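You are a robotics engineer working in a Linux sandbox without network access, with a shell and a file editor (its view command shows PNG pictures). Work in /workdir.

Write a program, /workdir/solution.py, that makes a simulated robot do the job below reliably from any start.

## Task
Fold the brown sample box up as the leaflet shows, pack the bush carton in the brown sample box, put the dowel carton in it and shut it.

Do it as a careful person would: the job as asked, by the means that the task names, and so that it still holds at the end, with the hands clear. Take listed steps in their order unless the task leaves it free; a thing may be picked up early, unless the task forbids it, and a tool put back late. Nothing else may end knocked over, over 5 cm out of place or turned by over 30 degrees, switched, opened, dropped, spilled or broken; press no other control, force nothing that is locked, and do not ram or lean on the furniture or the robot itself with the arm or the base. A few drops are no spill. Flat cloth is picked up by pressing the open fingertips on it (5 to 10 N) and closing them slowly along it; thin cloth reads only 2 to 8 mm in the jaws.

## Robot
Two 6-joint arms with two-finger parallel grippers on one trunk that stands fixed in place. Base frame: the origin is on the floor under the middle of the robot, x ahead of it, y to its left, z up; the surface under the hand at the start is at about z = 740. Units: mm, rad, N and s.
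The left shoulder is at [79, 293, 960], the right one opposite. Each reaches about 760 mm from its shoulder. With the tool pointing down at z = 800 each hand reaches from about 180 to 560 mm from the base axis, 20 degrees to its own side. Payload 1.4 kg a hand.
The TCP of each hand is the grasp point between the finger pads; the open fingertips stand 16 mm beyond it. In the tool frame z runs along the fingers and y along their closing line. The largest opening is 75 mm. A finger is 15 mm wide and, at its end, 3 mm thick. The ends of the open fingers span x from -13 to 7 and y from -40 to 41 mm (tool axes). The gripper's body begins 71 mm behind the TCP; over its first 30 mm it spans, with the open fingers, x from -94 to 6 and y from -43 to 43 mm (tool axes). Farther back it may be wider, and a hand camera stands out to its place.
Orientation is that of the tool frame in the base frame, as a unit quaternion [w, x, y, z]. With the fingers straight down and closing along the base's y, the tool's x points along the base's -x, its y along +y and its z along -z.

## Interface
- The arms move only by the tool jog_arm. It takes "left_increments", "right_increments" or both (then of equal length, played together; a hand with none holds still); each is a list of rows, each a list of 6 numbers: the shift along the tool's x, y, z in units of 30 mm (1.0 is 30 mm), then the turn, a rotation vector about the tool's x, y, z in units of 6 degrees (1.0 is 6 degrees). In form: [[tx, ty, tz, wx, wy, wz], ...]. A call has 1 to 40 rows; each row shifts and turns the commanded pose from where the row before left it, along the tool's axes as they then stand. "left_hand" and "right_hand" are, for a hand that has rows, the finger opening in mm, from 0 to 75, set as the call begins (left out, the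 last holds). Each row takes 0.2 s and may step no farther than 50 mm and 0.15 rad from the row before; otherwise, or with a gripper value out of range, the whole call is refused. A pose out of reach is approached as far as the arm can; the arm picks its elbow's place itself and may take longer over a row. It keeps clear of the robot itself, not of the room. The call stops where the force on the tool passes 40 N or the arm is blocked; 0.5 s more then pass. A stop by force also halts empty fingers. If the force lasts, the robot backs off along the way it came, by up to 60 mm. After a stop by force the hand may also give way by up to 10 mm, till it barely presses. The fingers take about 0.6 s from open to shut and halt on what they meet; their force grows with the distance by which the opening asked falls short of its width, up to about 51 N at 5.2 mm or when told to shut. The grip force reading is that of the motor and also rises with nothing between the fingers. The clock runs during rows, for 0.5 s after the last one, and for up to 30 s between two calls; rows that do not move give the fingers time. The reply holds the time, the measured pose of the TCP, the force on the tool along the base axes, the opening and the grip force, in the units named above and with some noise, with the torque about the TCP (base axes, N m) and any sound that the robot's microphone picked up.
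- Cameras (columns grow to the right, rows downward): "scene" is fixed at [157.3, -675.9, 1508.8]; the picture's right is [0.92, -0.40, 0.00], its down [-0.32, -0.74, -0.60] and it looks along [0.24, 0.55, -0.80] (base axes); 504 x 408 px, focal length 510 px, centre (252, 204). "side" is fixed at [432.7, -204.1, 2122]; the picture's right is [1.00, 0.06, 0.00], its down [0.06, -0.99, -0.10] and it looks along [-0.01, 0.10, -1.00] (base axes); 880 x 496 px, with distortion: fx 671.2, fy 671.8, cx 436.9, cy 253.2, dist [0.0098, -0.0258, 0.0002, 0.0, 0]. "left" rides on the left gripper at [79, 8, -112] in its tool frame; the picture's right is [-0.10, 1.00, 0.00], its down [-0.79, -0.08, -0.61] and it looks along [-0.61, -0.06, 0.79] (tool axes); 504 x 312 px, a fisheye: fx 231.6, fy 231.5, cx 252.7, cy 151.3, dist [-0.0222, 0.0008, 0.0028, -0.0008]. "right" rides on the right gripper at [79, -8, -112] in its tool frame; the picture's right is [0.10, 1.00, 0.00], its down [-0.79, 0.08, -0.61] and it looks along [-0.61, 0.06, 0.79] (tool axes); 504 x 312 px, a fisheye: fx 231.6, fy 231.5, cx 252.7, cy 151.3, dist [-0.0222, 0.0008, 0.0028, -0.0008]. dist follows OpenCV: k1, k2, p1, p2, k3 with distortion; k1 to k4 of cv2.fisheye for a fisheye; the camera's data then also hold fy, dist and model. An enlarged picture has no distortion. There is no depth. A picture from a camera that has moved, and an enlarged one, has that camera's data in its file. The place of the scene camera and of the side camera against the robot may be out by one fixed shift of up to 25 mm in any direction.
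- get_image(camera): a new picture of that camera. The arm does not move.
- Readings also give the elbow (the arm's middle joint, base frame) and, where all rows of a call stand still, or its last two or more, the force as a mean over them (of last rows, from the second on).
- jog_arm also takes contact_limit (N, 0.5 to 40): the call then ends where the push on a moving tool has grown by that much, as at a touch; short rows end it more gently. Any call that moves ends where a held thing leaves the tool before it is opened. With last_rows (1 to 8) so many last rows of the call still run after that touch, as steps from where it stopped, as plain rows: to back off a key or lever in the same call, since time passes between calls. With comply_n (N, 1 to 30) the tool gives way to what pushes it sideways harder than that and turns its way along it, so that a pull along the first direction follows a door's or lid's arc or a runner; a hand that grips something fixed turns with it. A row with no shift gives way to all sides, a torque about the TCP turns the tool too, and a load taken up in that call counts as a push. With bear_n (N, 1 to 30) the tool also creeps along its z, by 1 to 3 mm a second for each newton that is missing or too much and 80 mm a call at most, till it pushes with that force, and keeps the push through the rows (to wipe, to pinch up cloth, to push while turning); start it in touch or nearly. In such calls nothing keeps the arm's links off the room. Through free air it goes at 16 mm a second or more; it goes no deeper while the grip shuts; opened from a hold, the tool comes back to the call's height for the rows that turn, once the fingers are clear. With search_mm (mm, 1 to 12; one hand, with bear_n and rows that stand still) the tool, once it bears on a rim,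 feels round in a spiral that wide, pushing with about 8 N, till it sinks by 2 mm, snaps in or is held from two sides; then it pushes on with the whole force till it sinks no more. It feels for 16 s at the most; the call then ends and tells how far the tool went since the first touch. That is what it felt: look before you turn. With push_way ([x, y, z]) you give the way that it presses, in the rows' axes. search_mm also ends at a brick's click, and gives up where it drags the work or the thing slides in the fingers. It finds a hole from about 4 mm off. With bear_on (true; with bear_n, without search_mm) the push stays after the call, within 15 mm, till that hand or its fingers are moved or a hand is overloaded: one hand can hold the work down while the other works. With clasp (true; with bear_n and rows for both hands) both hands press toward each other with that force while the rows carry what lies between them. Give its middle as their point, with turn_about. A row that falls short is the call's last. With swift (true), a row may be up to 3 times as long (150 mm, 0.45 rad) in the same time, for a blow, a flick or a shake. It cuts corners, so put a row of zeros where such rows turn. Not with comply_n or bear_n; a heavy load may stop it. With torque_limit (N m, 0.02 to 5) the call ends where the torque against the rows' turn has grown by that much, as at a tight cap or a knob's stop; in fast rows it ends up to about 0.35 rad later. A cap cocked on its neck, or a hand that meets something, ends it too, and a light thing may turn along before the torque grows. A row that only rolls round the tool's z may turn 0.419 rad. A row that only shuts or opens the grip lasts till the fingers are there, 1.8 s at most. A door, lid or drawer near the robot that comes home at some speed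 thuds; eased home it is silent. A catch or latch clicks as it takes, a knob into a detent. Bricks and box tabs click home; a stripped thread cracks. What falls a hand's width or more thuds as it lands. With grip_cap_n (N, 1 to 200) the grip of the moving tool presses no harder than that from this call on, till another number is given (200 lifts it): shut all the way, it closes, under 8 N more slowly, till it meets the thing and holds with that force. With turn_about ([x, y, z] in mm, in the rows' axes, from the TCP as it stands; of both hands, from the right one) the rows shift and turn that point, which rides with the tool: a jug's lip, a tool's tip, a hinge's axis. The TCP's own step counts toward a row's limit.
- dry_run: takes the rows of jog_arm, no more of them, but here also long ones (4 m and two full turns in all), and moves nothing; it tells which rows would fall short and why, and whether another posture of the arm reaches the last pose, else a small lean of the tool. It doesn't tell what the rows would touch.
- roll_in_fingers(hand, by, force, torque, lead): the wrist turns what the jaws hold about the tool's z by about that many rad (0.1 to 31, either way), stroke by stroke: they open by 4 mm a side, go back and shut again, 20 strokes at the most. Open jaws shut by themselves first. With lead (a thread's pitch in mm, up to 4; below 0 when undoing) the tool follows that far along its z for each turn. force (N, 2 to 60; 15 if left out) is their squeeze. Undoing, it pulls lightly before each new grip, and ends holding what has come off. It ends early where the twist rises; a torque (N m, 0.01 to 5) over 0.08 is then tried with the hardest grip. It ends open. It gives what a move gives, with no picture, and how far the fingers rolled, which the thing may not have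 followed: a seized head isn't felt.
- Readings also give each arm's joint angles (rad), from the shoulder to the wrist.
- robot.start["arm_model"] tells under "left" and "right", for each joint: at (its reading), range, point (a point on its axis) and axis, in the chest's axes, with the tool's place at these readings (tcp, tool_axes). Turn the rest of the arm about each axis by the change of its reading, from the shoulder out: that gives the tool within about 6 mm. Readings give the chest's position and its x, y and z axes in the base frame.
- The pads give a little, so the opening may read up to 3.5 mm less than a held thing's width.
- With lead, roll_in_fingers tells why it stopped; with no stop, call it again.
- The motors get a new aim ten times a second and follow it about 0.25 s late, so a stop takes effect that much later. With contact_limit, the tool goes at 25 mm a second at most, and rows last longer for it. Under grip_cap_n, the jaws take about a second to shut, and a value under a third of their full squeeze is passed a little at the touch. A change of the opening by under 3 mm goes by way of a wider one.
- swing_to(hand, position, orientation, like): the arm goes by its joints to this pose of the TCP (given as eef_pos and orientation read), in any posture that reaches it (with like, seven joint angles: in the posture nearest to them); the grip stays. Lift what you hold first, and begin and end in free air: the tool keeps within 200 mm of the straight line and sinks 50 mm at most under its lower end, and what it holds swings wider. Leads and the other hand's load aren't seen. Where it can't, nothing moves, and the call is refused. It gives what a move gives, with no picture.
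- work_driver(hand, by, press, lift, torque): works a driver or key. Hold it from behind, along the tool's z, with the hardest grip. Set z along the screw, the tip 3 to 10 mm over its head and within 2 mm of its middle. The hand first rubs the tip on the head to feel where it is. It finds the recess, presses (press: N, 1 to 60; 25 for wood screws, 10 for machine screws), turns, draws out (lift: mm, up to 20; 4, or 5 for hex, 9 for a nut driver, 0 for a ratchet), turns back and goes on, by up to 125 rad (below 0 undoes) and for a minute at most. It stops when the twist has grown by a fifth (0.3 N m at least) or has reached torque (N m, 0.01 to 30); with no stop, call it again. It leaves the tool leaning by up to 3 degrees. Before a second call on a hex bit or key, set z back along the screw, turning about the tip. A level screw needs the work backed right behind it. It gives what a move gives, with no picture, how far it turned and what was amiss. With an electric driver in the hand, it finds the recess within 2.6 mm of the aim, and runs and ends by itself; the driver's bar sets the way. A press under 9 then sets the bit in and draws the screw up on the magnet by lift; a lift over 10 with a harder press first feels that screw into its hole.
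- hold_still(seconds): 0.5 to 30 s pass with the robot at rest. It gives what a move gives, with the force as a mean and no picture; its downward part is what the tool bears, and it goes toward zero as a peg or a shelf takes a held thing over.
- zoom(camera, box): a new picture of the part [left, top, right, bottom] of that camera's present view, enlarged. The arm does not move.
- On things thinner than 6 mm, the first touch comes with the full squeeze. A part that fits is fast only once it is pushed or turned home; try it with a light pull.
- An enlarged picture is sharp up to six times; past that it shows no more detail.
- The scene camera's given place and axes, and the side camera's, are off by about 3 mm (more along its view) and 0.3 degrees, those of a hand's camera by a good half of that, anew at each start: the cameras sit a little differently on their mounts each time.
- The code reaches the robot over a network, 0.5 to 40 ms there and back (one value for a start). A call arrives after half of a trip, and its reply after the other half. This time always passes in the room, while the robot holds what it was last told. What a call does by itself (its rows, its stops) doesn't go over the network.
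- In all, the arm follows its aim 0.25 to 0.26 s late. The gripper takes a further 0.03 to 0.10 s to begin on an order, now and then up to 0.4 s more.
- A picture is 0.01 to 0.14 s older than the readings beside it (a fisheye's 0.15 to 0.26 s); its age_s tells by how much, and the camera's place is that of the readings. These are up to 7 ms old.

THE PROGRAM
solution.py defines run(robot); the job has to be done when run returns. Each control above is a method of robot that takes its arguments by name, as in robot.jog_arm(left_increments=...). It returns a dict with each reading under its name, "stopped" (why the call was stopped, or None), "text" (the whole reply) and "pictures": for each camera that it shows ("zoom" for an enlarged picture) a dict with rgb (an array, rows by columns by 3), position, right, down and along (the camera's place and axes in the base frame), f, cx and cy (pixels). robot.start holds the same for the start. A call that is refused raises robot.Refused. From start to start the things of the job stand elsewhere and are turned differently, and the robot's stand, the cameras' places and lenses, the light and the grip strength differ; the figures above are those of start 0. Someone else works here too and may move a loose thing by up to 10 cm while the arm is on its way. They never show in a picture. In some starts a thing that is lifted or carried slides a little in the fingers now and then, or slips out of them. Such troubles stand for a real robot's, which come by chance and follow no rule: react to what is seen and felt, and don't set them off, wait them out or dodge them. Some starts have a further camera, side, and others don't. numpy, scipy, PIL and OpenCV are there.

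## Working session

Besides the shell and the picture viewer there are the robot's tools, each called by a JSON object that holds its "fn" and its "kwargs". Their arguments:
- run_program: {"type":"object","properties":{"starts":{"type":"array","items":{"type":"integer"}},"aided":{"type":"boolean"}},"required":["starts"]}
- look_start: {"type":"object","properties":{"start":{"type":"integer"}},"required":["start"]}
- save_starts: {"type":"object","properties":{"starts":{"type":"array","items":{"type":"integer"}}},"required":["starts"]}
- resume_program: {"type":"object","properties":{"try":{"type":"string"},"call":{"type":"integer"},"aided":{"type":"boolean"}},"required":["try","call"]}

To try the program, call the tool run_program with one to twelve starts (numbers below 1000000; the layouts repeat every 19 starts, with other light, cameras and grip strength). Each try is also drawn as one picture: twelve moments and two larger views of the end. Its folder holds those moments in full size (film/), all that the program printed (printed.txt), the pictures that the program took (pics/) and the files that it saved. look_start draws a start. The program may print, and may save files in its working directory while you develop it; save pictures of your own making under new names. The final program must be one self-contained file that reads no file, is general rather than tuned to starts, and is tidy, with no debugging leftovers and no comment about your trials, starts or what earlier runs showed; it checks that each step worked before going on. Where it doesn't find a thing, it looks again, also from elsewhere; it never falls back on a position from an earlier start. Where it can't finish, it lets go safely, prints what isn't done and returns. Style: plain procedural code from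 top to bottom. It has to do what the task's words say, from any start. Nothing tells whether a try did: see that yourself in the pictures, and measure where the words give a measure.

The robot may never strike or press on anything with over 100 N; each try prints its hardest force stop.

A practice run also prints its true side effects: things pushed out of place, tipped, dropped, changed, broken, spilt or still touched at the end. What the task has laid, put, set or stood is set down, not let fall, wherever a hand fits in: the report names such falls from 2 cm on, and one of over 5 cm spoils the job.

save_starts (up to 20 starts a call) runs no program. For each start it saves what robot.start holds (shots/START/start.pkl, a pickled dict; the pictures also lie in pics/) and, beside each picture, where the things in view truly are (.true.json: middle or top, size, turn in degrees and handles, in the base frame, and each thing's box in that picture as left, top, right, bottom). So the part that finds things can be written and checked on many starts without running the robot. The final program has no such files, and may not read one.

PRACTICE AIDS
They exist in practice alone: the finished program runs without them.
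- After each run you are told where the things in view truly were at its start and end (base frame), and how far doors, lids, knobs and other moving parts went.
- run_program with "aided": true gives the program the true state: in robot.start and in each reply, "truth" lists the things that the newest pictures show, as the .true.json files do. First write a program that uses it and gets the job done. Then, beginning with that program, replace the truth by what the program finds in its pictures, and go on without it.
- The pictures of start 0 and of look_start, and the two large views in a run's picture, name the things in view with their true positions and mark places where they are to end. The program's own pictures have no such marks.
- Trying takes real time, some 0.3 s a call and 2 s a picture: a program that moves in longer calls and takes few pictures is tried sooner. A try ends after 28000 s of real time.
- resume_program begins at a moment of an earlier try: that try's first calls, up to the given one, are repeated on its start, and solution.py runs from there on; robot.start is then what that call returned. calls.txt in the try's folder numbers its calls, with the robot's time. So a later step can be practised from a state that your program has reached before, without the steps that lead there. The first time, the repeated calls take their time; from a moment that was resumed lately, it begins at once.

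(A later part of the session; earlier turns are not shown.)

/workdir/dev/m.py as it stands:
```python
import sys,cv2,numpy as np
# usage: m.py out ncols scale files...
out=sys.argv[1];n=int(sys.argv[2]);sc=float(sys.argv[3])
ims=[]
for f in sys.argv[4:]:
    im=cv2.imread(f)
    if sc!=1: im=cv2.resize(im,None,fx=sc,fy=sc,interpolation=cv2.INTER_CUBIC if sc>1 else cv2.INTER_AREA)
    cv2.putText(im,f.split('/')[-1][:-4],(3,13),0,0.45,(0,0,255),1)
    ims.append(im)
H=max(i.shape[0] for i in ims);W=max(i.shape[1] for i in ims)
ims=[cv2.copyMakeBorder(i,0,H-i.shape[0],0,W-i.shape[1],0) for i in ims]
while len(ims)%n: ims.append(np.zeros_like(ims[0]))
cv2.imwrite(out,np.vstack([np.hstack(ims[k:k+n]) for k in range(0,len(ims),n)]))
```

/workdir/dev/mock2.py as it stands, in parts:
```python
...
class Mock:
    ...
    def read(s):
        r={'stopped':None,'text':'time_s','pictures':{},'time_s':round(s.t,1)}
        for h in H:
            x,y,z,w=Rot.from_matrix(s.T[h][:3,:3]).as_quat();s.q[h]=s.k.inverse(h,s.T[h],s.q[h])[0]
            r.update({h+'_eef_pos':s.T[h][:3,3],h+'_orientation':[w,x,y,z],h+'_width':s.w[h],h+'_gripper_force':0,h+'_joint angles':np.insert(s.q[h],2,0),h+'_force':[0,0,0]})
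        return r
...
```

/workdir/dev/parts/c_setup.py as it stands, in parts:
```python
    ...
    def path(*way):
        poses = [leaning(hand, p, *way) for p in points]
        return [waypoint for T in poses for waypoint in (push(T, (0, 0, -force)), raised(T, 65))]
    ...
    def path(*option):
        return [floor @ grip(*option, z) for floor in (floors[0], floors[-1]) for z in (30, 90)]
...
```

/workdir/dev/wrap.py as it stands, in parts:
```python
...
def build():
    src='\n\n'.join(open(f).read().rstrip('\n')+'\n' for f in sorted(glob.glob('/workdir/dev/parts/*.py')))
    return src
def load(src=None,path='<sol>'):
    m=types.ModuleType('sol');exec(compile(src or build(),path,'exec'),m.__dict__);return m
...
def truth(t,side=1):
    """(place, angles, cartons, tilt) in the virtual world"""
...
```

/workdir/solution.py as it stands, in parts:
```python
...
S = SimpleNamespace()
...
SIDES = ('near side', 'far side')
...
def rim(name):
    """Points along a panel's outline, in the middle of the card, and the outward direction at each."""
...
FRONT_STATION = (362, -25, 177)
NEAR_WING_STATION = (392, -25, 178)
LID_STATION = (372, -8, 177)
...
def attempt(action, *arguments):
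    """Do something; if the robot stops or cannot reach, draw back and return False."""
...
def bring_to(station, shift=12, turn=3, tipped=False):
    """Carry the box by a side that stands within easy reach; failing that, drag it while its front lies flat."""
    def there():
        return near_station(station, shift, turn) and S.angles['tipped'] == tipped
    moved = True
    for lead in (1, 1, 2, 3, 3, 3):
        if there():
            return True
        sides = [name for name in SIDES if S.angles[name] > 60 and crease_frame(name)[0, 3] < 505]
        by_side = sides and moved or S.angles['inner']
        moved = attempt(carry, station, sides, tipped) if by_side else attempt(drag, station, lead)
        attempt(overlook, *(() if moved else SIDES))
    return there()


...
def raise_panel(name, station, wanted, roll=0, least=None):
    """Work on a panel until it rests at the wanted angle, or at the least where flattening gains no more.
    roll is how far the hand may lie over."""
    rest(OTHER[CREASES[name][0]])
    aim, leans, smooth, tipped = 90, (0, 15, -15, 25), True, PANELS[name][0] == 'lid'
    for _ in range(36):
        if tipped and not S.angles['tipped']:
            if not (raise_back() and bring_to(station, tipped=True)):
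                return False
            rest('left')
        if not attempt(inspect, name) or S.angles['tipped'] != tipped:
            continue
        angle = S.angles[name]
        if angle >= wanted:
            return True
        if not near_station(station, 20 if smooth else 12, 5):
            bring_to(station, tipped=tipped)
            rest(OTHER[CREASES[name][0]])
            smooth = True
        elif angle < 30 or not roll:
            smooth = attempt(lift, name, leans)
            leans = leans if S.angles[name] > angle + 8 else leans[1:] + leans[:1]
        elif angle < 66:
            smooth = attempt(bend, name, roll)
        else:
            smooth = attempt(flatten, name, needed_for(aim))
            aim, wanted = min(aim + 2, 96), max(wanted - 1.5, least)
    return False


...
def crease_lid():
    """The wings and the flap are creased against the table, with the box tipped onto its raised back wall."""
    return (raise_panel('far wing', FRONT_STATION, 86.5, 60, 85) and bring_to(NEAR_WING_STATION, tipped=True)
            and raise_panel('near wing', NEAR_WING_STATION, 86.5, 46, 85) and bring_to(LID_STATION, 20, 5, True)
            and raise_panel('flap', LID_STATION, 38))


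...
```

View /tmp/a.png

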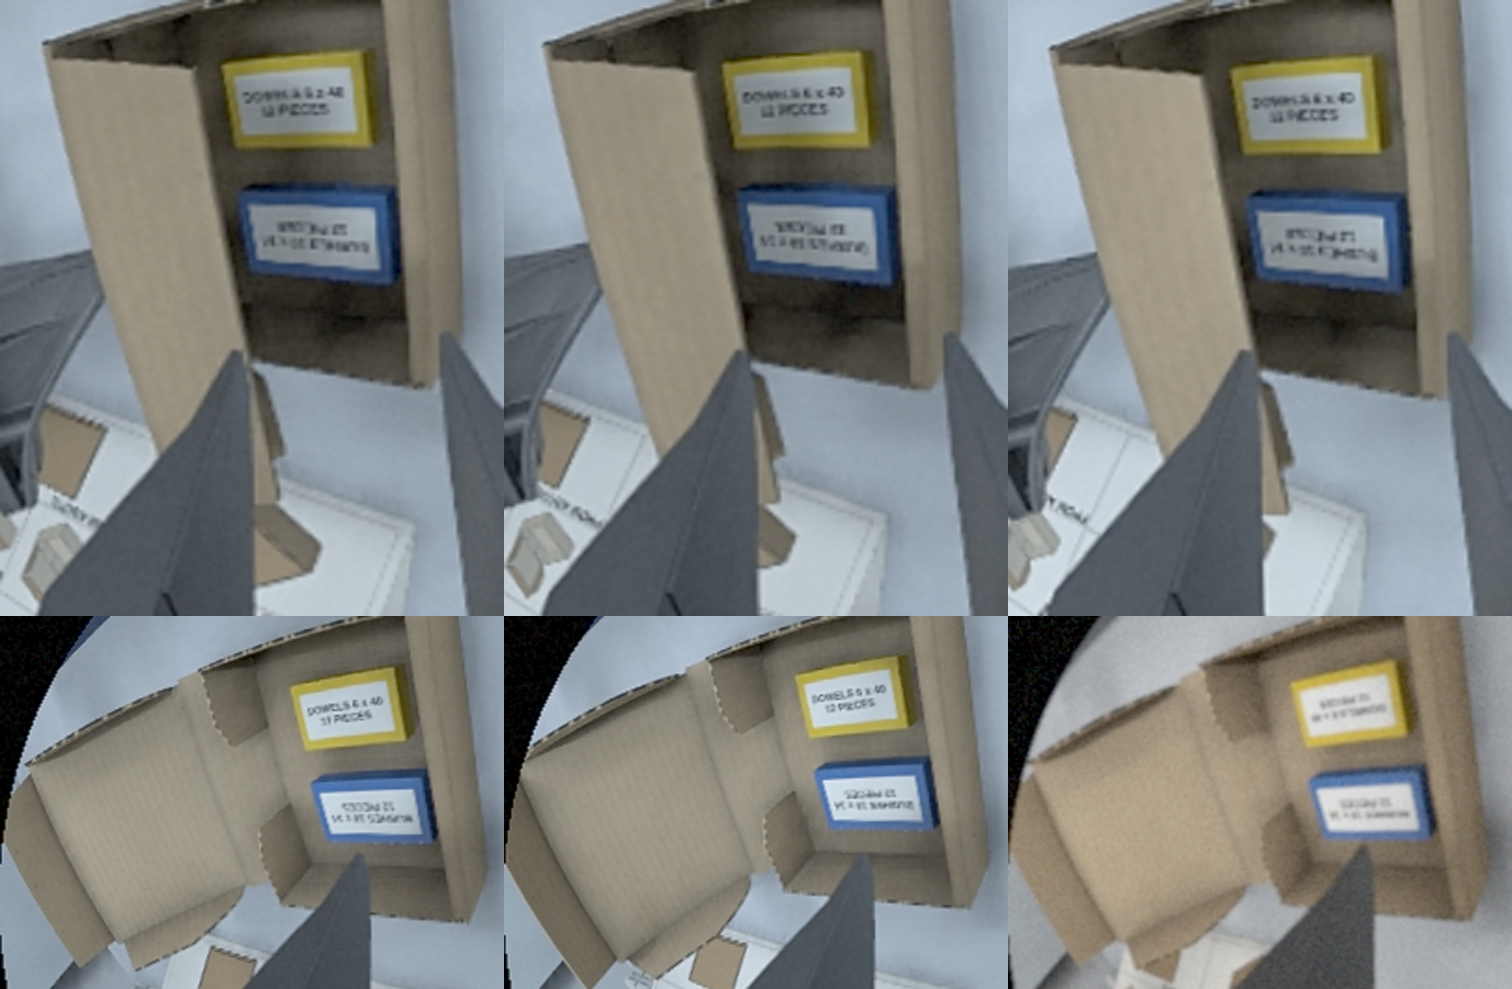

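```bash
cd /workdir; cat dev/full.py; cat dev/ang.py | head -30
```

```text
import sys; sys.path.insert(0,'/workdir/dev')
import wrap
def run(robot):
    wrap.job(robot,['find_blank','park_cartons','lay_out_blank','fold_sides','fold_ears','fold_front','raise_back','crease_lid','stand_box_up','pack_bush','pack_dowel','shut_box'],fails=12)
import sys,numpy as np
sys.path.insert(0,'/workdir/dev')
import wrap
d=wrap.data(sys.argv[1]);a0,a1=int(sys.argv[2]),int(sys.argv[3]);names=sys.argv[4].split(',') if len(sys.argv)>4 else ['back','lid','flap']
side=d['hist'][max(d['hist'])]['side']
for e in d['log']:
    if a0<=e['n']<=a1 and e['name']!='get_image':
        p,a,c,t=wrap.truth(e['r'].get('truth'),side);r=e['r']
        print(e['n'],'/'.join(e['stack'][-4:-1]).replace('attempt/','')[-30:],'' if p is None else p.round().astype(int),'tilt',t,' '.join(f'{n} {a[n]:.0f}' for n in names if n in a),'w',r['left_width'],r['right_width'],r['stopped'] or '')
```

```bash
cd /workdir/runs/100_start188/pics; fs=$(ls | grep png | sort -n | awk -F_ '$1>=600 && $1<=998'); echo $fs; python3 /workdir/dev/m.py /tmp/a.png 5 0.6 $fs
```

```text
602_right.png 605_right.png 620_right.png 638_right.png 648_right.png 651_right.png 670_right.png 680_right.png 697_right.png 707_right.png 710_right.png 723_right.png 737_right.png 750_right.png 763_right.png 777_right.png 794_right.png 812_right.png 833_right.png 854_right.png 864_right.png 875_right.png 878_right.png 897_right.png 917_right.png 928_right.png 931_right.png 948_right.png 966_right.png 985_right.png 995_right.png 998_left.png
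```

View /tmp/a.png

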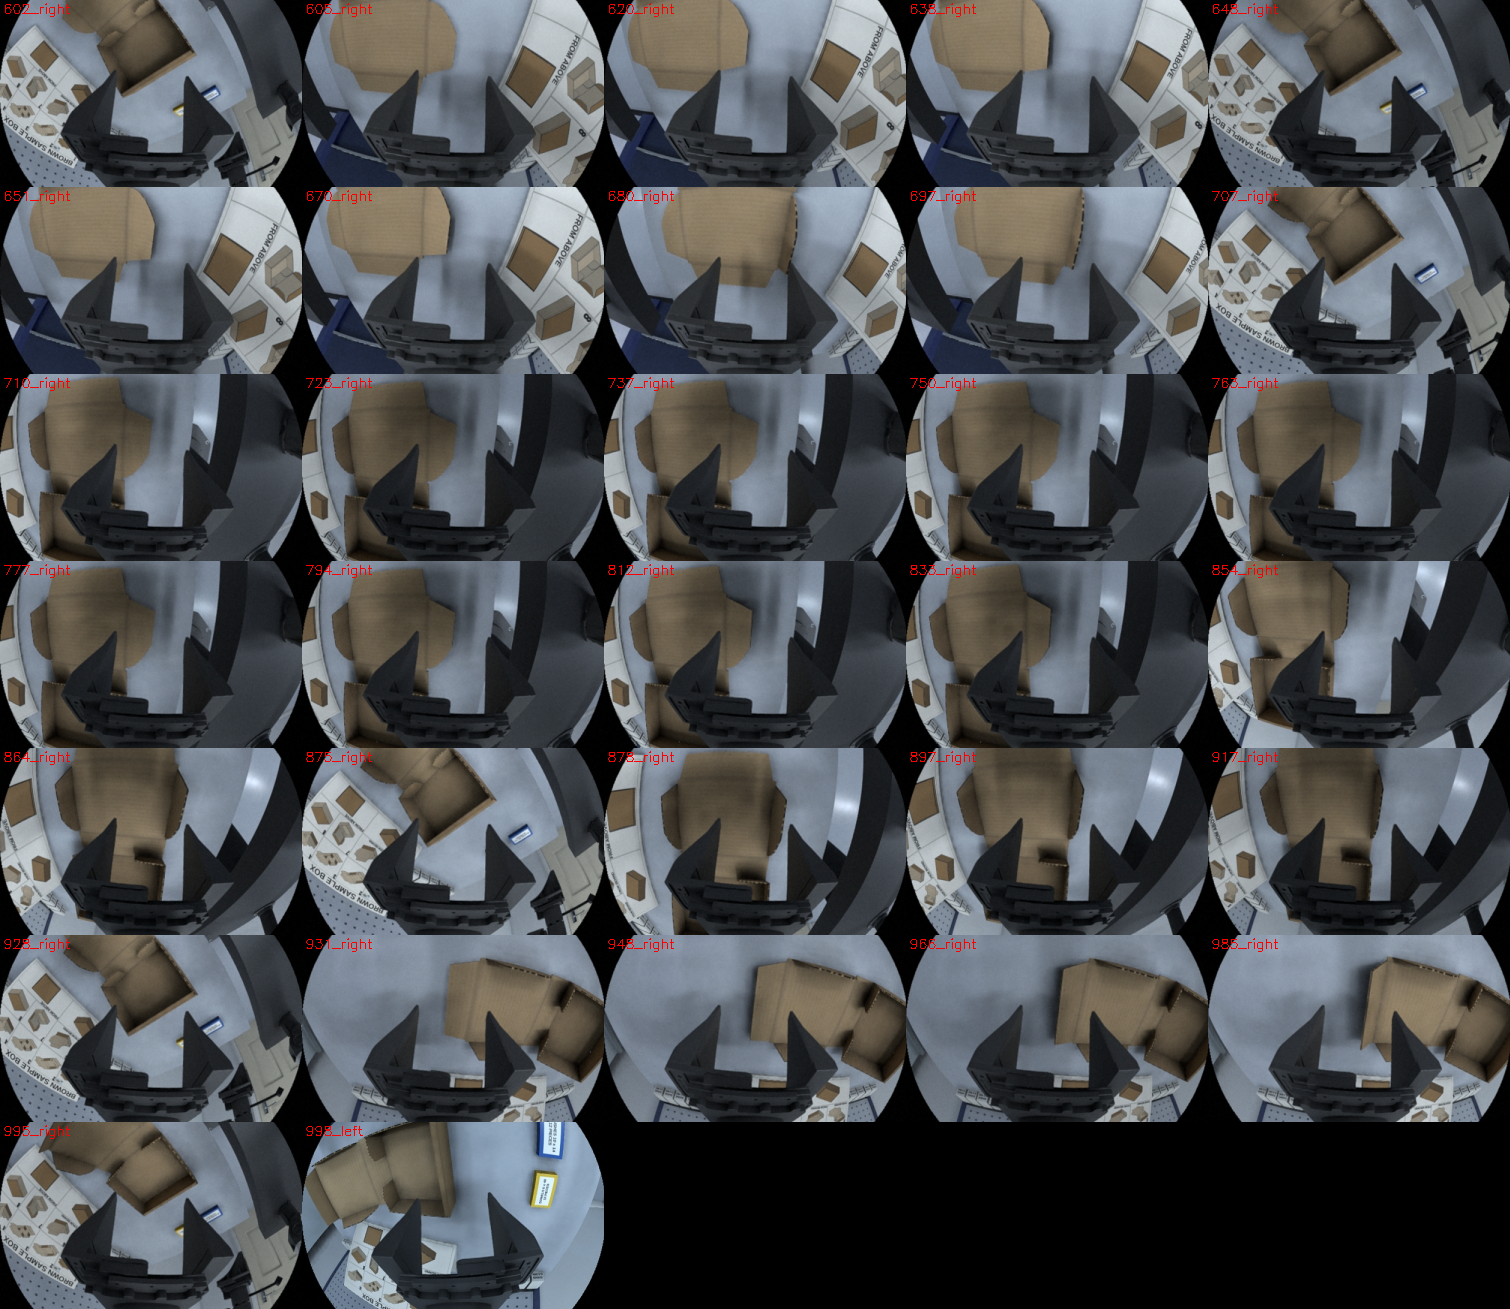

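```bash
cd /workdir/dev; cat > /tmp/w/wg.py <<'EOF'
import sys,glob,pickle,numpy as np
sys.path.insert(0,'/workdir/dev')
import wrap
from multiprocessing import Pool
def one(f):
    try: d=pickle.load(open(f,'rb'))
    except Exception as e: return None
    if 'crease_lid' not in d['marks'] or 'shut_box' not in d['marks']: return None
    side=d['hist'][max(d['hist'])]['side'];n0=d['marks']['crease_lid'];n1=d['marks']['shut_box']
    tr={};last={}
    for e in d['log']:
        if e['n']<n0: continue
        p,a,c,t=wrap.truth(e['r'].get('truth'),side)
        last={**last,**a};tr[e['n']]=dict(last)
    if not tr or min(tr)>n0+5: return None
    H=d['hist'];out=f.split('/')[-2]
    for w in('far wing','near wing'):
        ns=[n for n in sorted(H) if n0<n<=n1 and n-1 in H and H[n]['angles'][w]!=H[n-1]['angles'][w]]
        if not ns: continue
        n=ns[-1];out+=f" | {w} est {H[n]['angles'][w]:.1f} true {tr[n].get(w,0):.1f} -> {tr[min(n1+3,max(tr))].get(w,0):.1f}"
    n=min(n1+3,max(tr));a=tr[n]
    out+=' | sides %.1f %.1f'%(a.get('far side',0),a.get('near side',0))
    sw=[e['n'] for e in d['log'] if 'swing_lid' in e['stack']]
    if sw:
        k=[n for n in sw if n+1 not in sw];out+=' lid after swing '+' '.join('%.0f'%tr[min(n+2,max(tr))].get('lid',0) for n in k)
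    return out
fs=sorted(glob.glob('/workdir/runs/09[0-8]_*/dev.pkl'))
with Pool(4) as p:
    for o in p.map(one,fs):
        if o: print(o)
EOF
timeout 400 python3 /tmp/w/wg.py
```

```text
093_start100 | far wing est 86.8 true 85.5 -> 85.1 | near wing est 90.6 true 90.0 -> 89.8 | sides 88.7 89.1 lid after swing 53
093_start101 | far wing est 88.1 true 86.6 -> 86.4 | near wing est 92.2 true 91.7 -> 91.6 | sides 88.7 89.1 lid after swing 54
093_start102 | far wing est 89.2 true 87.8 -> 87.6 | near wing est 93.3 true 92.7 -> 92.6 | sides 88.7 89.0 lid after swing 55
093_start103 | far wing est 88.4 true 86.7 -> 86.5 | near wing est 91.5 true 91.0 -> 90.9 | sides 88.7 88.9 lid after swing 54
093_start104 | far wing est 88.6 true 87.2 -> 87.0 | near wing est 89.7 true 89.2 -> 89.1 | sides 88.7 89.1 lid after swing 54
093_start105 | far wing est 92.1 true 90.1 -> 89.5 | near wing est 92.4 true 91.0 -> 90.8 | sides 88.6 88.9 lid after swing 53
093_start106 | far wing est 88.4 true 87.1 -> 86.9 | near wing est 91.4 true 91.0 -> 90.8 | sides 88.7 88.9 lid after swing 54
093_start95 | far wing est 91.0 true 89.3 -> 89.0 | near wing est 93.1 true 92.5 -> 92.4 | sides 88.7 89.1 lid after swing 54
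093_start96 | far wing est 89.8 true 88.5 -> 88.2 | near wing est 89.8 true 88.9 -> 88.8 | sides 88.7 89.0 lid after swing 55
093_start97 | far wing est 88.8 true 87.6 -> 87.4 | near wing est 92.1 true 91.3 -> 91.2 | sides 88.7 89.3 lid after swing 54
093_start98 | far wing est 88.2 true 86.5 -> 86.4 | near wing est 92.0 true 91.3 -> 91.1 | sides 88.7 89.2 lid after swing 55
093_start99 | far wing est 89.2 true 87.4 -> 87.0 | near wing est 92.9 true 92.3 -> 92.1 | sides 88.8 89.0 lid after swing 54
095_start115 | far wing est 89.6 true 88.5 -> 88.0 | near wing est 95.1 true 94.7 -> 94.5 | sides 88.7 89.1 lid after swing 54
095_start116 | far wing est 89.7 true 88.7 -> 88.3 | near wing est 89.9 true 89.4 -> 89.3 | sides 88.6 89.0 lid after swing 55
```

```bash
cd /workdir/dev; for f in /workdir/runs/09[3-8]_*/notes.txt; do echo -n "$(basename $(dirname $f)): "; grep -o "look . .* fwing [0-9]*/[0-9]*" $f | awk '{print $NF}' | uniq | tr '\n' ' ' | cut -c1-90; echo -n " || "; grep -o "look . .* nwing [0-9]*/[0-9]*" $f | awk '{print $NF}' | uniq | tr '\n' ' '| cut -c1-90; done | tr -d '\r' | paste - - 2>/dev/null | head -50; for f in /workdir/runs/09[0-2]_*/notes.txt; do echo -n "$(basename $(dirname $f)): "; grep -o "look . .* fwing [0-9]*/[0-9]*" $f | awk '{print $NF}' | uniq | tr '\n' ' ' | cut -c1-90;  done | head -30; grep -n "CREASES = " -A12 ../solution.py
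```

```text
093_start100: 1/0 19/21 23/24 37/37 86/85 87/86 	 || 1/0 17/17 26/26 37/37 80/79 91/90 
093_start101: 0/0 18/21 35/35 88/87 	 || 5/11 26/29 43/44 79/79 92/92 
093_start102: 20/22 36/36 89/88 	 || 17/21 32/34 45/45 44/45 79/78 93/93 
093_start103: 1/0 19/21 33/33 88/87 	 || 16/21 30/34 48/48 46/48 79/79 92/91 
093_start104: 6/6 27/25 41/38 39/38 89/87 	 || 21/21 36/36 46/46 79/78 90/89 
093_start105: 17/17 32/32 54/52 53/52 86/84 92/90 	 || 21/21 34/34 43/41 39/41 61/61 80/80 92/91 
093_start106: 18/22 36/36 88/87 	 || 1/7 23/26 38/40 80/79 91/91 
093_start95: 20/20 35/35 86/85 91/89 	 || 19/22 36/38 79/79 93/92 
093_start96: 9/8 25/27 37/37 90/88 	 || 19/21 36/37 49/49 78/78 79/78 90/89 
093_start97: 0/1 7/7 26/26 40/41 89/88 	 || 0/7 23/26 40/41 78/78 92/91 
093_start98: 19/21 34/35 88/86 	 || 19/21 34/36 51/51 73/72 92/91 
093_start99: 0/0 1/1 17/16 31/29 81/80 89/87 	 || 4/11 27/28 41/42 78/78 93/92 
095_start112:  || 095_start115: 0/0 20/21 36/36 90/88 	 || 17/21 31/34 42/42 41/42 79/79 95/95 
095_start116: 1/0 18/22 36/37 90/89 	 || 14/19 33/34 79/79 90/89 
097_start123:  || 097_start131:  || 098_start112:  || 098_start123:  || 098_start131:  || 	
090_start80: 091_start80: 1/0 24/21 39/37 89/88 
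092_start80: 1145:CREASES = {'far side': ('right', 55.3, ((-30, 1), (-30, -1), (-10, 1), (-10, -1))),
1146-           'near side': ('right', 55.3, ((40, 1), (40, -1), (55, 1), (55, -1))),
1147-           'inner': ('left', 53.7, ((20, 1), (-20, -1), (0, 1), (0, -1))),
1148-           'far wing': ('right', 47.2, ((-220, 1), (-220, -1))),
1149-           'near wing': ('right', 47.2, ((220, 1), (220, -1))),
1150-           'flap': ('right', 46.7, ((35, 1), (-35, -1)))}
1151-# The left hand's way across the front wall's crease; the lean lets the gripper's body bear on the wall.
1152-FRONT_WAY = (-22, 48, 1)
1153-
1154-
1155-def springs_back_to(angle):
1156-    return 0.63 * (angle - 10)
1157-
```

```bash
cd /workdir/runs/100_start188; ls film; grep -v "jog_arm$\|get_image$\|hold_still$" calls.txt | head -20; awk '$2>700 && $2<860' calls.txt | awk '{printf "%s:%s:%s ", $1,$2,substr($4,1,1)}'; cd pics; fs=$(ls | grep png | sort -n | awk -F_ '$1>=330 && $1<=602'); echo; echo $fs; python3 /workdir/dev/m.py /tmp/a.png 6 0.5 $fs; sed -n '1308,1477p' /workdir/solution.py
```

```text
00_0s.png
01_52s.png
02_129s.png
03_206s.png
04_327s.png
05_512s.png
06_776s.png
07_958s.png
08_1183s.png
09_1456s.png
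10_1994s.png
11_2304s.png
401:700.7:j 402:702.5:j 403:704.6:j 404:705.9:j 405:707.6:j 406:709.2:j 407:712.5:j 408:713.9:j 409:715.4:j 410:717.4:j 411:719.0:j 412:720.3:j 413:722.0:j 414:724.5:j 415:725.7:j 416:727.2:j 417:729.8:j 418:734.5:j 419:737.6:j 420:737.6:g 421:738.5:j 422:741.7:j 423:741.7:g 424:742.7:j 425:746.4:j 426:747.7:j 427:750.3:j 428:753.3:j 429:755.0:j 430:757.0:j 431:760.5:j 432:762.2:j 433:767.8:h 434:772.3:j 435:774.2:j 436:775.3:j 437:776.5:j 438:778.2:j 439:782.5:j 440:782.6:g 441:784.5:j 442:785.8:j 443:788.5:j 444:795.8:j 445:808.4:h 446:814.3:j 447:816.8:j 448:818.6:j 449:819.9:j 450:819.9:g 451:822.6:j 452:823.4:j 453:826.1:j 454:826.1:g 455:829.0:j 456:832.2:j 457:833.5:j 458:837.8:j 459:842.5:j 460:843.7:j 461:844.8:j 462:845.5:j 463:848.3:j 464:848.3:g 465:849.3:j 466:855.6:j 467:855.6:g 468:856.8:j 469:858.5:j 
330_right.png 345_right.png 359_right.png 362_left.png 379_left.png 397_left.png 400_left.png 414_left.png 429_left.png 471_left.png 474_left.png 492_left.png 503_left.png 507_left.png 517_right.png 520_right.png 537_right.png 551_right.png 567_right.png 582_right.png 591_right.png 602_right.png
def fold_sides():
    """The far side is raised anew if it has given way while the box was carried by it."""
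    def far_side():
        return raise_panel('far side', FAR_SIDE_STATION, 82, 55, 77)
    return (far_side() and bring_to(NEAR_SIDE_STATION) and raise_panel('near side', NEAR_SIDE_STATION, 82, 45, 77)
            and (S.angles['far side'] > 72 or (bring_to(FAR_SIDE_STATION) and far_side())))


def hold_down(hand, T, force):
    """Press the blank on the table with the closed fingertips."""
    travel({hand: raised(T, 70)}, {hand: 0})
    move({hand: [raised(T, 8), push(T, (0, 0, -force))]}, step=20)


def lift_off(hand):
    T = S.goal[hand][0]
    move({hand: [raised(T, 4), raised(T, 70)]})


def fold_ear(hand, name, angle):
    """Fork the ear from above and twist it round its upright crease."""
    side = PANELS[name][0]
    outward, end = np.sign(PANELS[name][3].mean(0))
    box, start, standing = on_table(*S.place), S.angles[name], S.angles[side]

    def fork(way, ear, wall=85, up=0):
        camera, pitch = way
        x, z = np.array([0, end * camera, 0]), np.array([-outward, 0, 0])
        R = spin(x=end * max(0, 20 - ear)) @ spin(z=outward * end * pitch) @ np.array([x, np.cross(z, x), z]).T
        frame = box @ panel_frames({side: wall, name: ear})[name]
        return raised(frame @ at(R, (outward * 120.8, end * (116.8 + 1.5 * camera), 1.5)), up)

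    def path(*way):
        return [fork(way, start, standing, 64)] + [fork(way, a) for a in np.linspace(start, angle, 6)]
    way, _ = choose(hand, path, [(-1, 0), (1, 20), (-1, 15), (1, 30), (-1, -15), (1, 10), (-1, 30), (1, 40)])
    travel({hand: fork(way, start, standing, 64)}, {hand: 36})
    move({hand: fork(way, start, standing)}, step=20)
    fingers(hand, 4)
    move({hand: [fork(way, a) for a in np.linspace(start + 10, angle, 10)]})
    wait(7)
    S.angles[name] = springs_back_to(angle)
    move({hand: [fork(way, a) for a in np.linspace(angle - 10, S.angles[name], 5)]}, {hand: 12})
    fingers(hand, 20)
    move({hand: fork(way, S.angles[name], up=64)})


def look_along(hand, y, z, *unsure):
    """Look at the box from over its middle line, from the hand's own end."""
    find_box(hand, on_table(*S.place) @ at(facing(90 if hand == 'right' else -90), (0, y, z)), *unsure)


def fold_ear_pair(end, hand, spot, angle):
    """Fold both ears at one end, while the other hand holds the blank at a spot near its other end."""
    holder, names = OTHER[hand], [f'near {end} ear', f'far {end} ear']

    def fold(name):
        p = apply(on_table(*S.place), spot)
        way, _ = way_to_press(holder, [p], 12, product((32, 22), (0, 35, -35)))
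        hold_down(holder, leaning(holder, p, *way), 12)
        fold_ear(hand, name, angle)
        lift_off(holder)
    rest(holder)
    for _ in range(7):
        if not attempt(look_along, hand, -110 * np.sign(spot[1]), 105, *names, *SIDES):
            continue
        waiting = [name for name in names if S.angles[name] < 65]
        if not waiting:
            return True
        if near_station(FRONT_STATION, 20, 5):
            attempt(fold, waiting[0])
        else:
            bring_to(FRONT_STATION)
    return False


def fold_ears():
    """The inner wall gets its first crease in between, while the front ears are still out of the way."""
    return (bring_to(FRONT_STATION) and fold_ear_pair('back', 'right', (0, -170, 2), 155)
            and raise_panel('inner', FRONT_STATION, 26) and fold_ear_pair('front', 'left', (0, 220, 2), 140))


def at_front(*numbers):
    return astride(crease_frame('front'), FRONT_WAY, *numbers)


def sweep_front():
    """Raise the front wall: first by the inner wall that stands up at its end, then from underneath."""
    def sweep(*spots):
        move({'left': [at_front(roll, 0, x, z, 0, 1, shove) for roll, x, z, shove in spots]}, step=12)
    sweep((-30, 132, 7, 0), (-32, 106, 7, 0), (-42, 98, 6, 0), (-42, 78, 6, 1), (-42, 68, 30, 1), (-40, 50, 52, 1),
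          (-38, 33, 58, 1.5))
    wait(4)
    sweep((-42, 70, 50, 0), (-42, 90, 25, 0), (-42, 85, 7, 0), (-42, 60, 7, 0), (-42, 46, 24, 1), (-40, 31, 38, 1),
          (-34, 14, 43, 1.5), (-28, 2, 43, 2))
    wait(6)


def cage_front():
    """Fork the front wall and fold the inner wall down over the ears. False if it got away.
    It takes two strokes: a fresh crease would pull the front wall inward and so swing the ears into its way."""
    def fork(roll):
        return at_front(-roll, 43, 8.5 - roll / 8 - 43 * np.cos(np.radians(roll)), 42 + 43 * np.sin(np.radians(roll)))
    move({'left': [at_front(-24, 0, 3, 60, 0, 1, 1), at_front(-20, 0, 0, 73, 0, 1, 1), at_front(-15, 0, -14, 80)]},
         step=10)
    move({'left': at_front(-15, 60, -14, 80)}, {'left': 60}, step=10, still=1)
    move({'left': at_front(-45, 60, -17, 80)}, turn=5)
    move({'left': fork(50)}, {'left': 43}, step=4)
    move({'left': [fork(roll) for roll in (36, 24, 12, 0)]}, turn=4)
    wait(6)
    move({'left': [fork(roll) for roll in (12, 24, 40)]}, turn=4, still=2)
    move({'left': [fork(roll) for roll in (24, 12, 0)]}, turn=4)
    for press in (4, 8, 12, 16):
        move({'left': at_front(0, 43, -37, 24, press)}, step=8, still=1)
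        x, z = fingertips('left', crease_frame('front'), FRONT_WAY)[0]
        if x > -26 or z < 43:
            break
    return x < -26 and z < 54


def lock_front():
    """Squeeze the two walls together, and rock the tabs into their slots with the gripper's body on the wall."""
    def bear(force, roll=0):
        return push(at_front(roll, 10, -8.5, 15)[0], (0, 0, -force), (-90, 0, -71))
    for opening in (33, 30, 27, 27, 27):
        move({'left': at_front(0, 10, -8.5, 13, 4)}, {'left': 0}, step=8, still=4)
        if not 12 < reading('left', 'width') < 32:
            break
        move({'left': at_front(0, opening, 3 - opening, 12, 4)}, {'left': opening}, step=8, still=2)
    heard = ''
    for _ in range(3 if 6 < reading('left', 'width') < 12 else 0):
        move({'left': bear(0)}, {'left': 7.5}, still=3)
        move({'left': bear(20)}, still=4)
        for roll in (4, -3, 6, -3, 0):
            move({'left': bear(20, roll)}, turn=3, still=2)
            heard += S.reply['text']
        move({'left': bear(20)}, {'left': 16}, still=4)
        heard += S.reply['text']
        move({'left': bear(0)})
        heard += S.reply['text']
        if heard.count('click') >= 2:
            return True
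    return False


def roll_front():
    """Roll the front wall over the ears while the right hand holds the floor down. True if both tabs clicked."""
    travel({'left': at_front(-30, 0, 137, 70)[0]}, {'left': 0})
    hold_down('right', on_table(*S.place) @ at(facing(90, -42), (0, 45, 2)), 14)
    sweep_front()
    caged = cage_front()
    locked = caged and lock_front()
    move({'left': at_front(0, 60, -45, 14 if caged else 60)}, {'left': 60}, still=2)
    move({'left': at_front(-15, 60, -45, 135)})
    lift_off('right')
    return locked


def fold_front():
    for _ in range(4):
        if bring_to(FRONT_STATION, 20, 5) and attempt(roll_front):
            S.angles.update({'near side': 89, 'far side': 89, 'near front ear': 90, 'far front ear': 90,
                             'front': 90, 'top': 80, 'inner': 100})
        else:
            S.angles.update(front=50, top=2, inner=48)
        rest('right')
        if attempt(look_along, 'left', -110, 125, 'front') and S.angles['front'] > 82:
            return True
    return False
```

View /tmp/a.png

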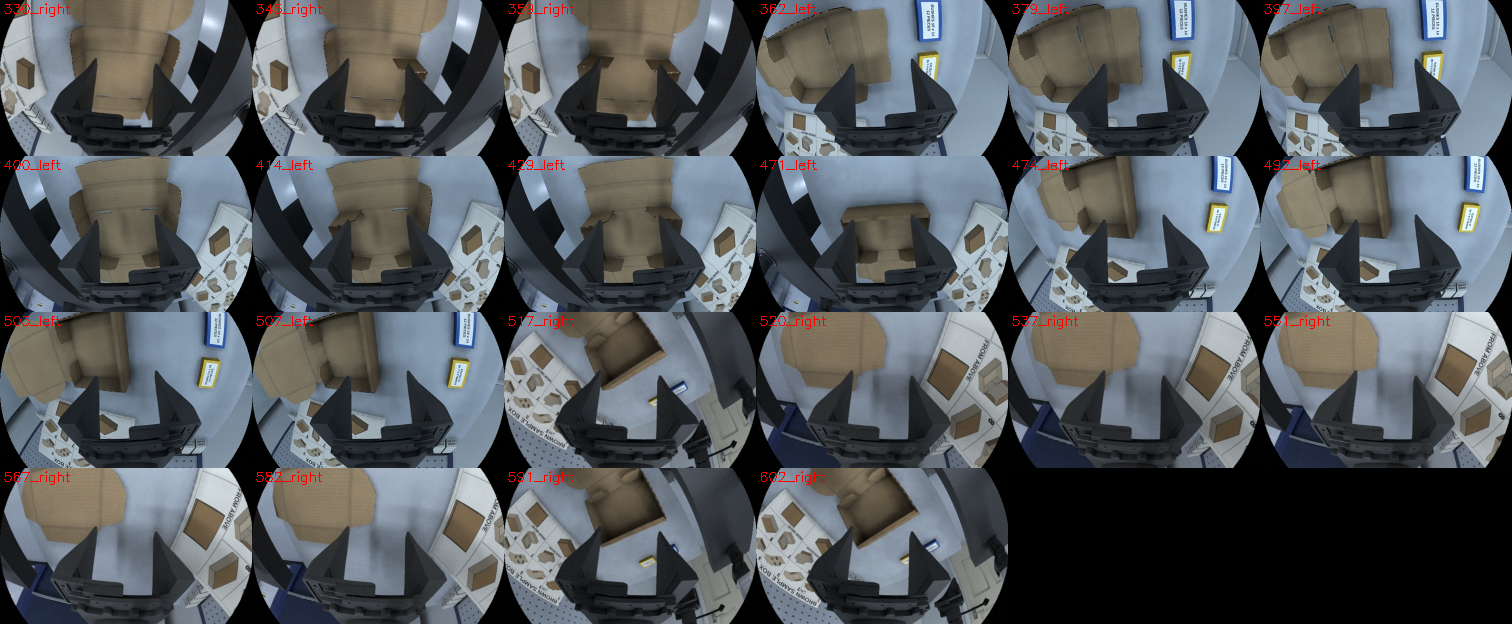

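```bash
cd /workdir/dev; diff -r parts keep/parts_099 && echo parts-same; python3 - <<'EOF'
def sub(f,a,b):
    s=open(f).read();assert s.count(a)==1,(f,a,s.count(a));open(f,'w').write(s.replace(a,b))
import glob
def anyf(a,b):
    fs=[f for f in glob.glob('parts/*.py') if a in open(f).read()];assert len(fs)==1,(a,fs);sub(fs[0],a,b)
anyf("""        by_side = sides and moved or S.angles['inner']
        moved = attempt(carry, station, sides, tipped) if by_side else attempt(drag, station, lead)
        attempt(overlook, *(() if moved else SIDES))
""","""        if sides and moved or S.angles['inner']:
            moved = bool(sides) and attempt(carry, station, sides, tipped)
        else:
            moved = attempt(drag, station, lead)
        attempt(overlook, *(() if moved or S.angles['front'] > 60 else SIDES))
""")
anyf("""    \"\"\"The wings and the flap are creased against the table, with the box tipped onto its raised back wall.\"\"\"
    return (raise_panel('far wing', FRONT_STATION, 86.5, 60, 85) and bring_to(NEAR_WING_STATION, tipped=True)
            and raise_panel('near wing', NEAR_WING_STATION, 86.5, 46, 85) and bring_to(LID_STATION, 20, 5, True)
""","""    \"\"\"The wings and the flap are creased against the table, with the box tipped onto its raised back wall.
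    A wing must stand nearly square, or it comes down on the side wall's rim.\"\"\"
    return (raise_panel('far wing', FRONT_STATION, 88, 60, 86) and bring_to(NEAR_WING_STATION, tipped=True)
            and raise_panel('near wing', NEAR_WING_STATION, 87.5, 46, 85.5) and bring_to(LID_STATION, 20, 5, True)
""")
anyf("max(wanted - 1.5, least)","max(wanted - (1.5 if name in SIDES else 0.5), least)")
EOF
grep -n "wanted" parts/*.py | cut -c1-170; cp full.py ../solution.py
```

```text
parts-same
parts/d_fold.py:138:def raise_panel(name, station, wanted, roll=0, least=None):
parts/d_fold.py:139:    """Work on a panel until it rests at the wanted angle, or at the least where flattening gains no more.
parts/d_fold.py:151:        if angle >= wanted:
parts/d_fold.py:164:            aim, wanted = min(aim + 2, 96), max(wanted - (1.5 if name in SIDES else 0.5), least)
parts/e_shut.py:72:    for wanted in range(39, 31, -1):
parts/e_shut.py:75:        if S.angles['back'] > wanted:
```

```bash
cd /workdir/dev; sed -i 's/max(wanted - (1.5 if name in SIDES else 0.5), least)/max(wanted - 1.5, least)/' parts/d_fold.py; sed -i "s/FRONT_STATION, 88, 60, 86)/FRONT_STATION, 88, 60, 87)/; s/NEAR_WING_STATION, 87.5, 46, 85.5)/NEAR_WING_STATION, 87, 46, 86)/" parts/e_shut.py; diff -r parts keep/parts_099
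```

```text
diff -r parts/c_setup.py keep/parts_099/c_setup.py
408,412c408,410
<         if sides and moved or S.angles['inner']:
<             moved = bool(sides) and attempt(carry, station, sides, tipped)
<         else:
<             moved = attempt(drag, station, lead)
<         attempt(overlook, *(() if moved or S.angles['front'] > 60 else SIDES))
---
>         by_side = sides and moved or S.angles['inner']
>         moved = attempt(carry, station, sides, tipped) if by_side else attempt(drag, station, lead)
>         attempt(overlook, *(() if moved else SIDES))
diff -r parts/e_shut.py keep/parts_099/e_shut.py
85,88c85,87
<     """The wings and the flap are creased against the table, with the box tipped onto its raised back wall.
<     A wing must stand nearly square, or it comes down on the side wall's rim."""
<     return (raise_panel('far wing', FRONT_STATION, 88, 60, 87) and bring_to(NEAR_WING_STATION, tipped=True)
<             and raise_panel('near wing', NEAR_WING_STATION, 87, 46, 86) and bring_to(LID_STATION, 20, 5, True)
---
>     """The wings and the flap are creased against the table, with the box tipped onto its raised back wall."""
>     return (raise_panel('far wing', FRONT_STATION, 86.5, 60, 85) and bring_to(NEAR_WING_STATION, tipped=True)
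>             and raise_panel('near wing', NEAR_WING_STATION, 86.5, 46, 85) and bring_to(LID_STATION, 20, 5, True)
```

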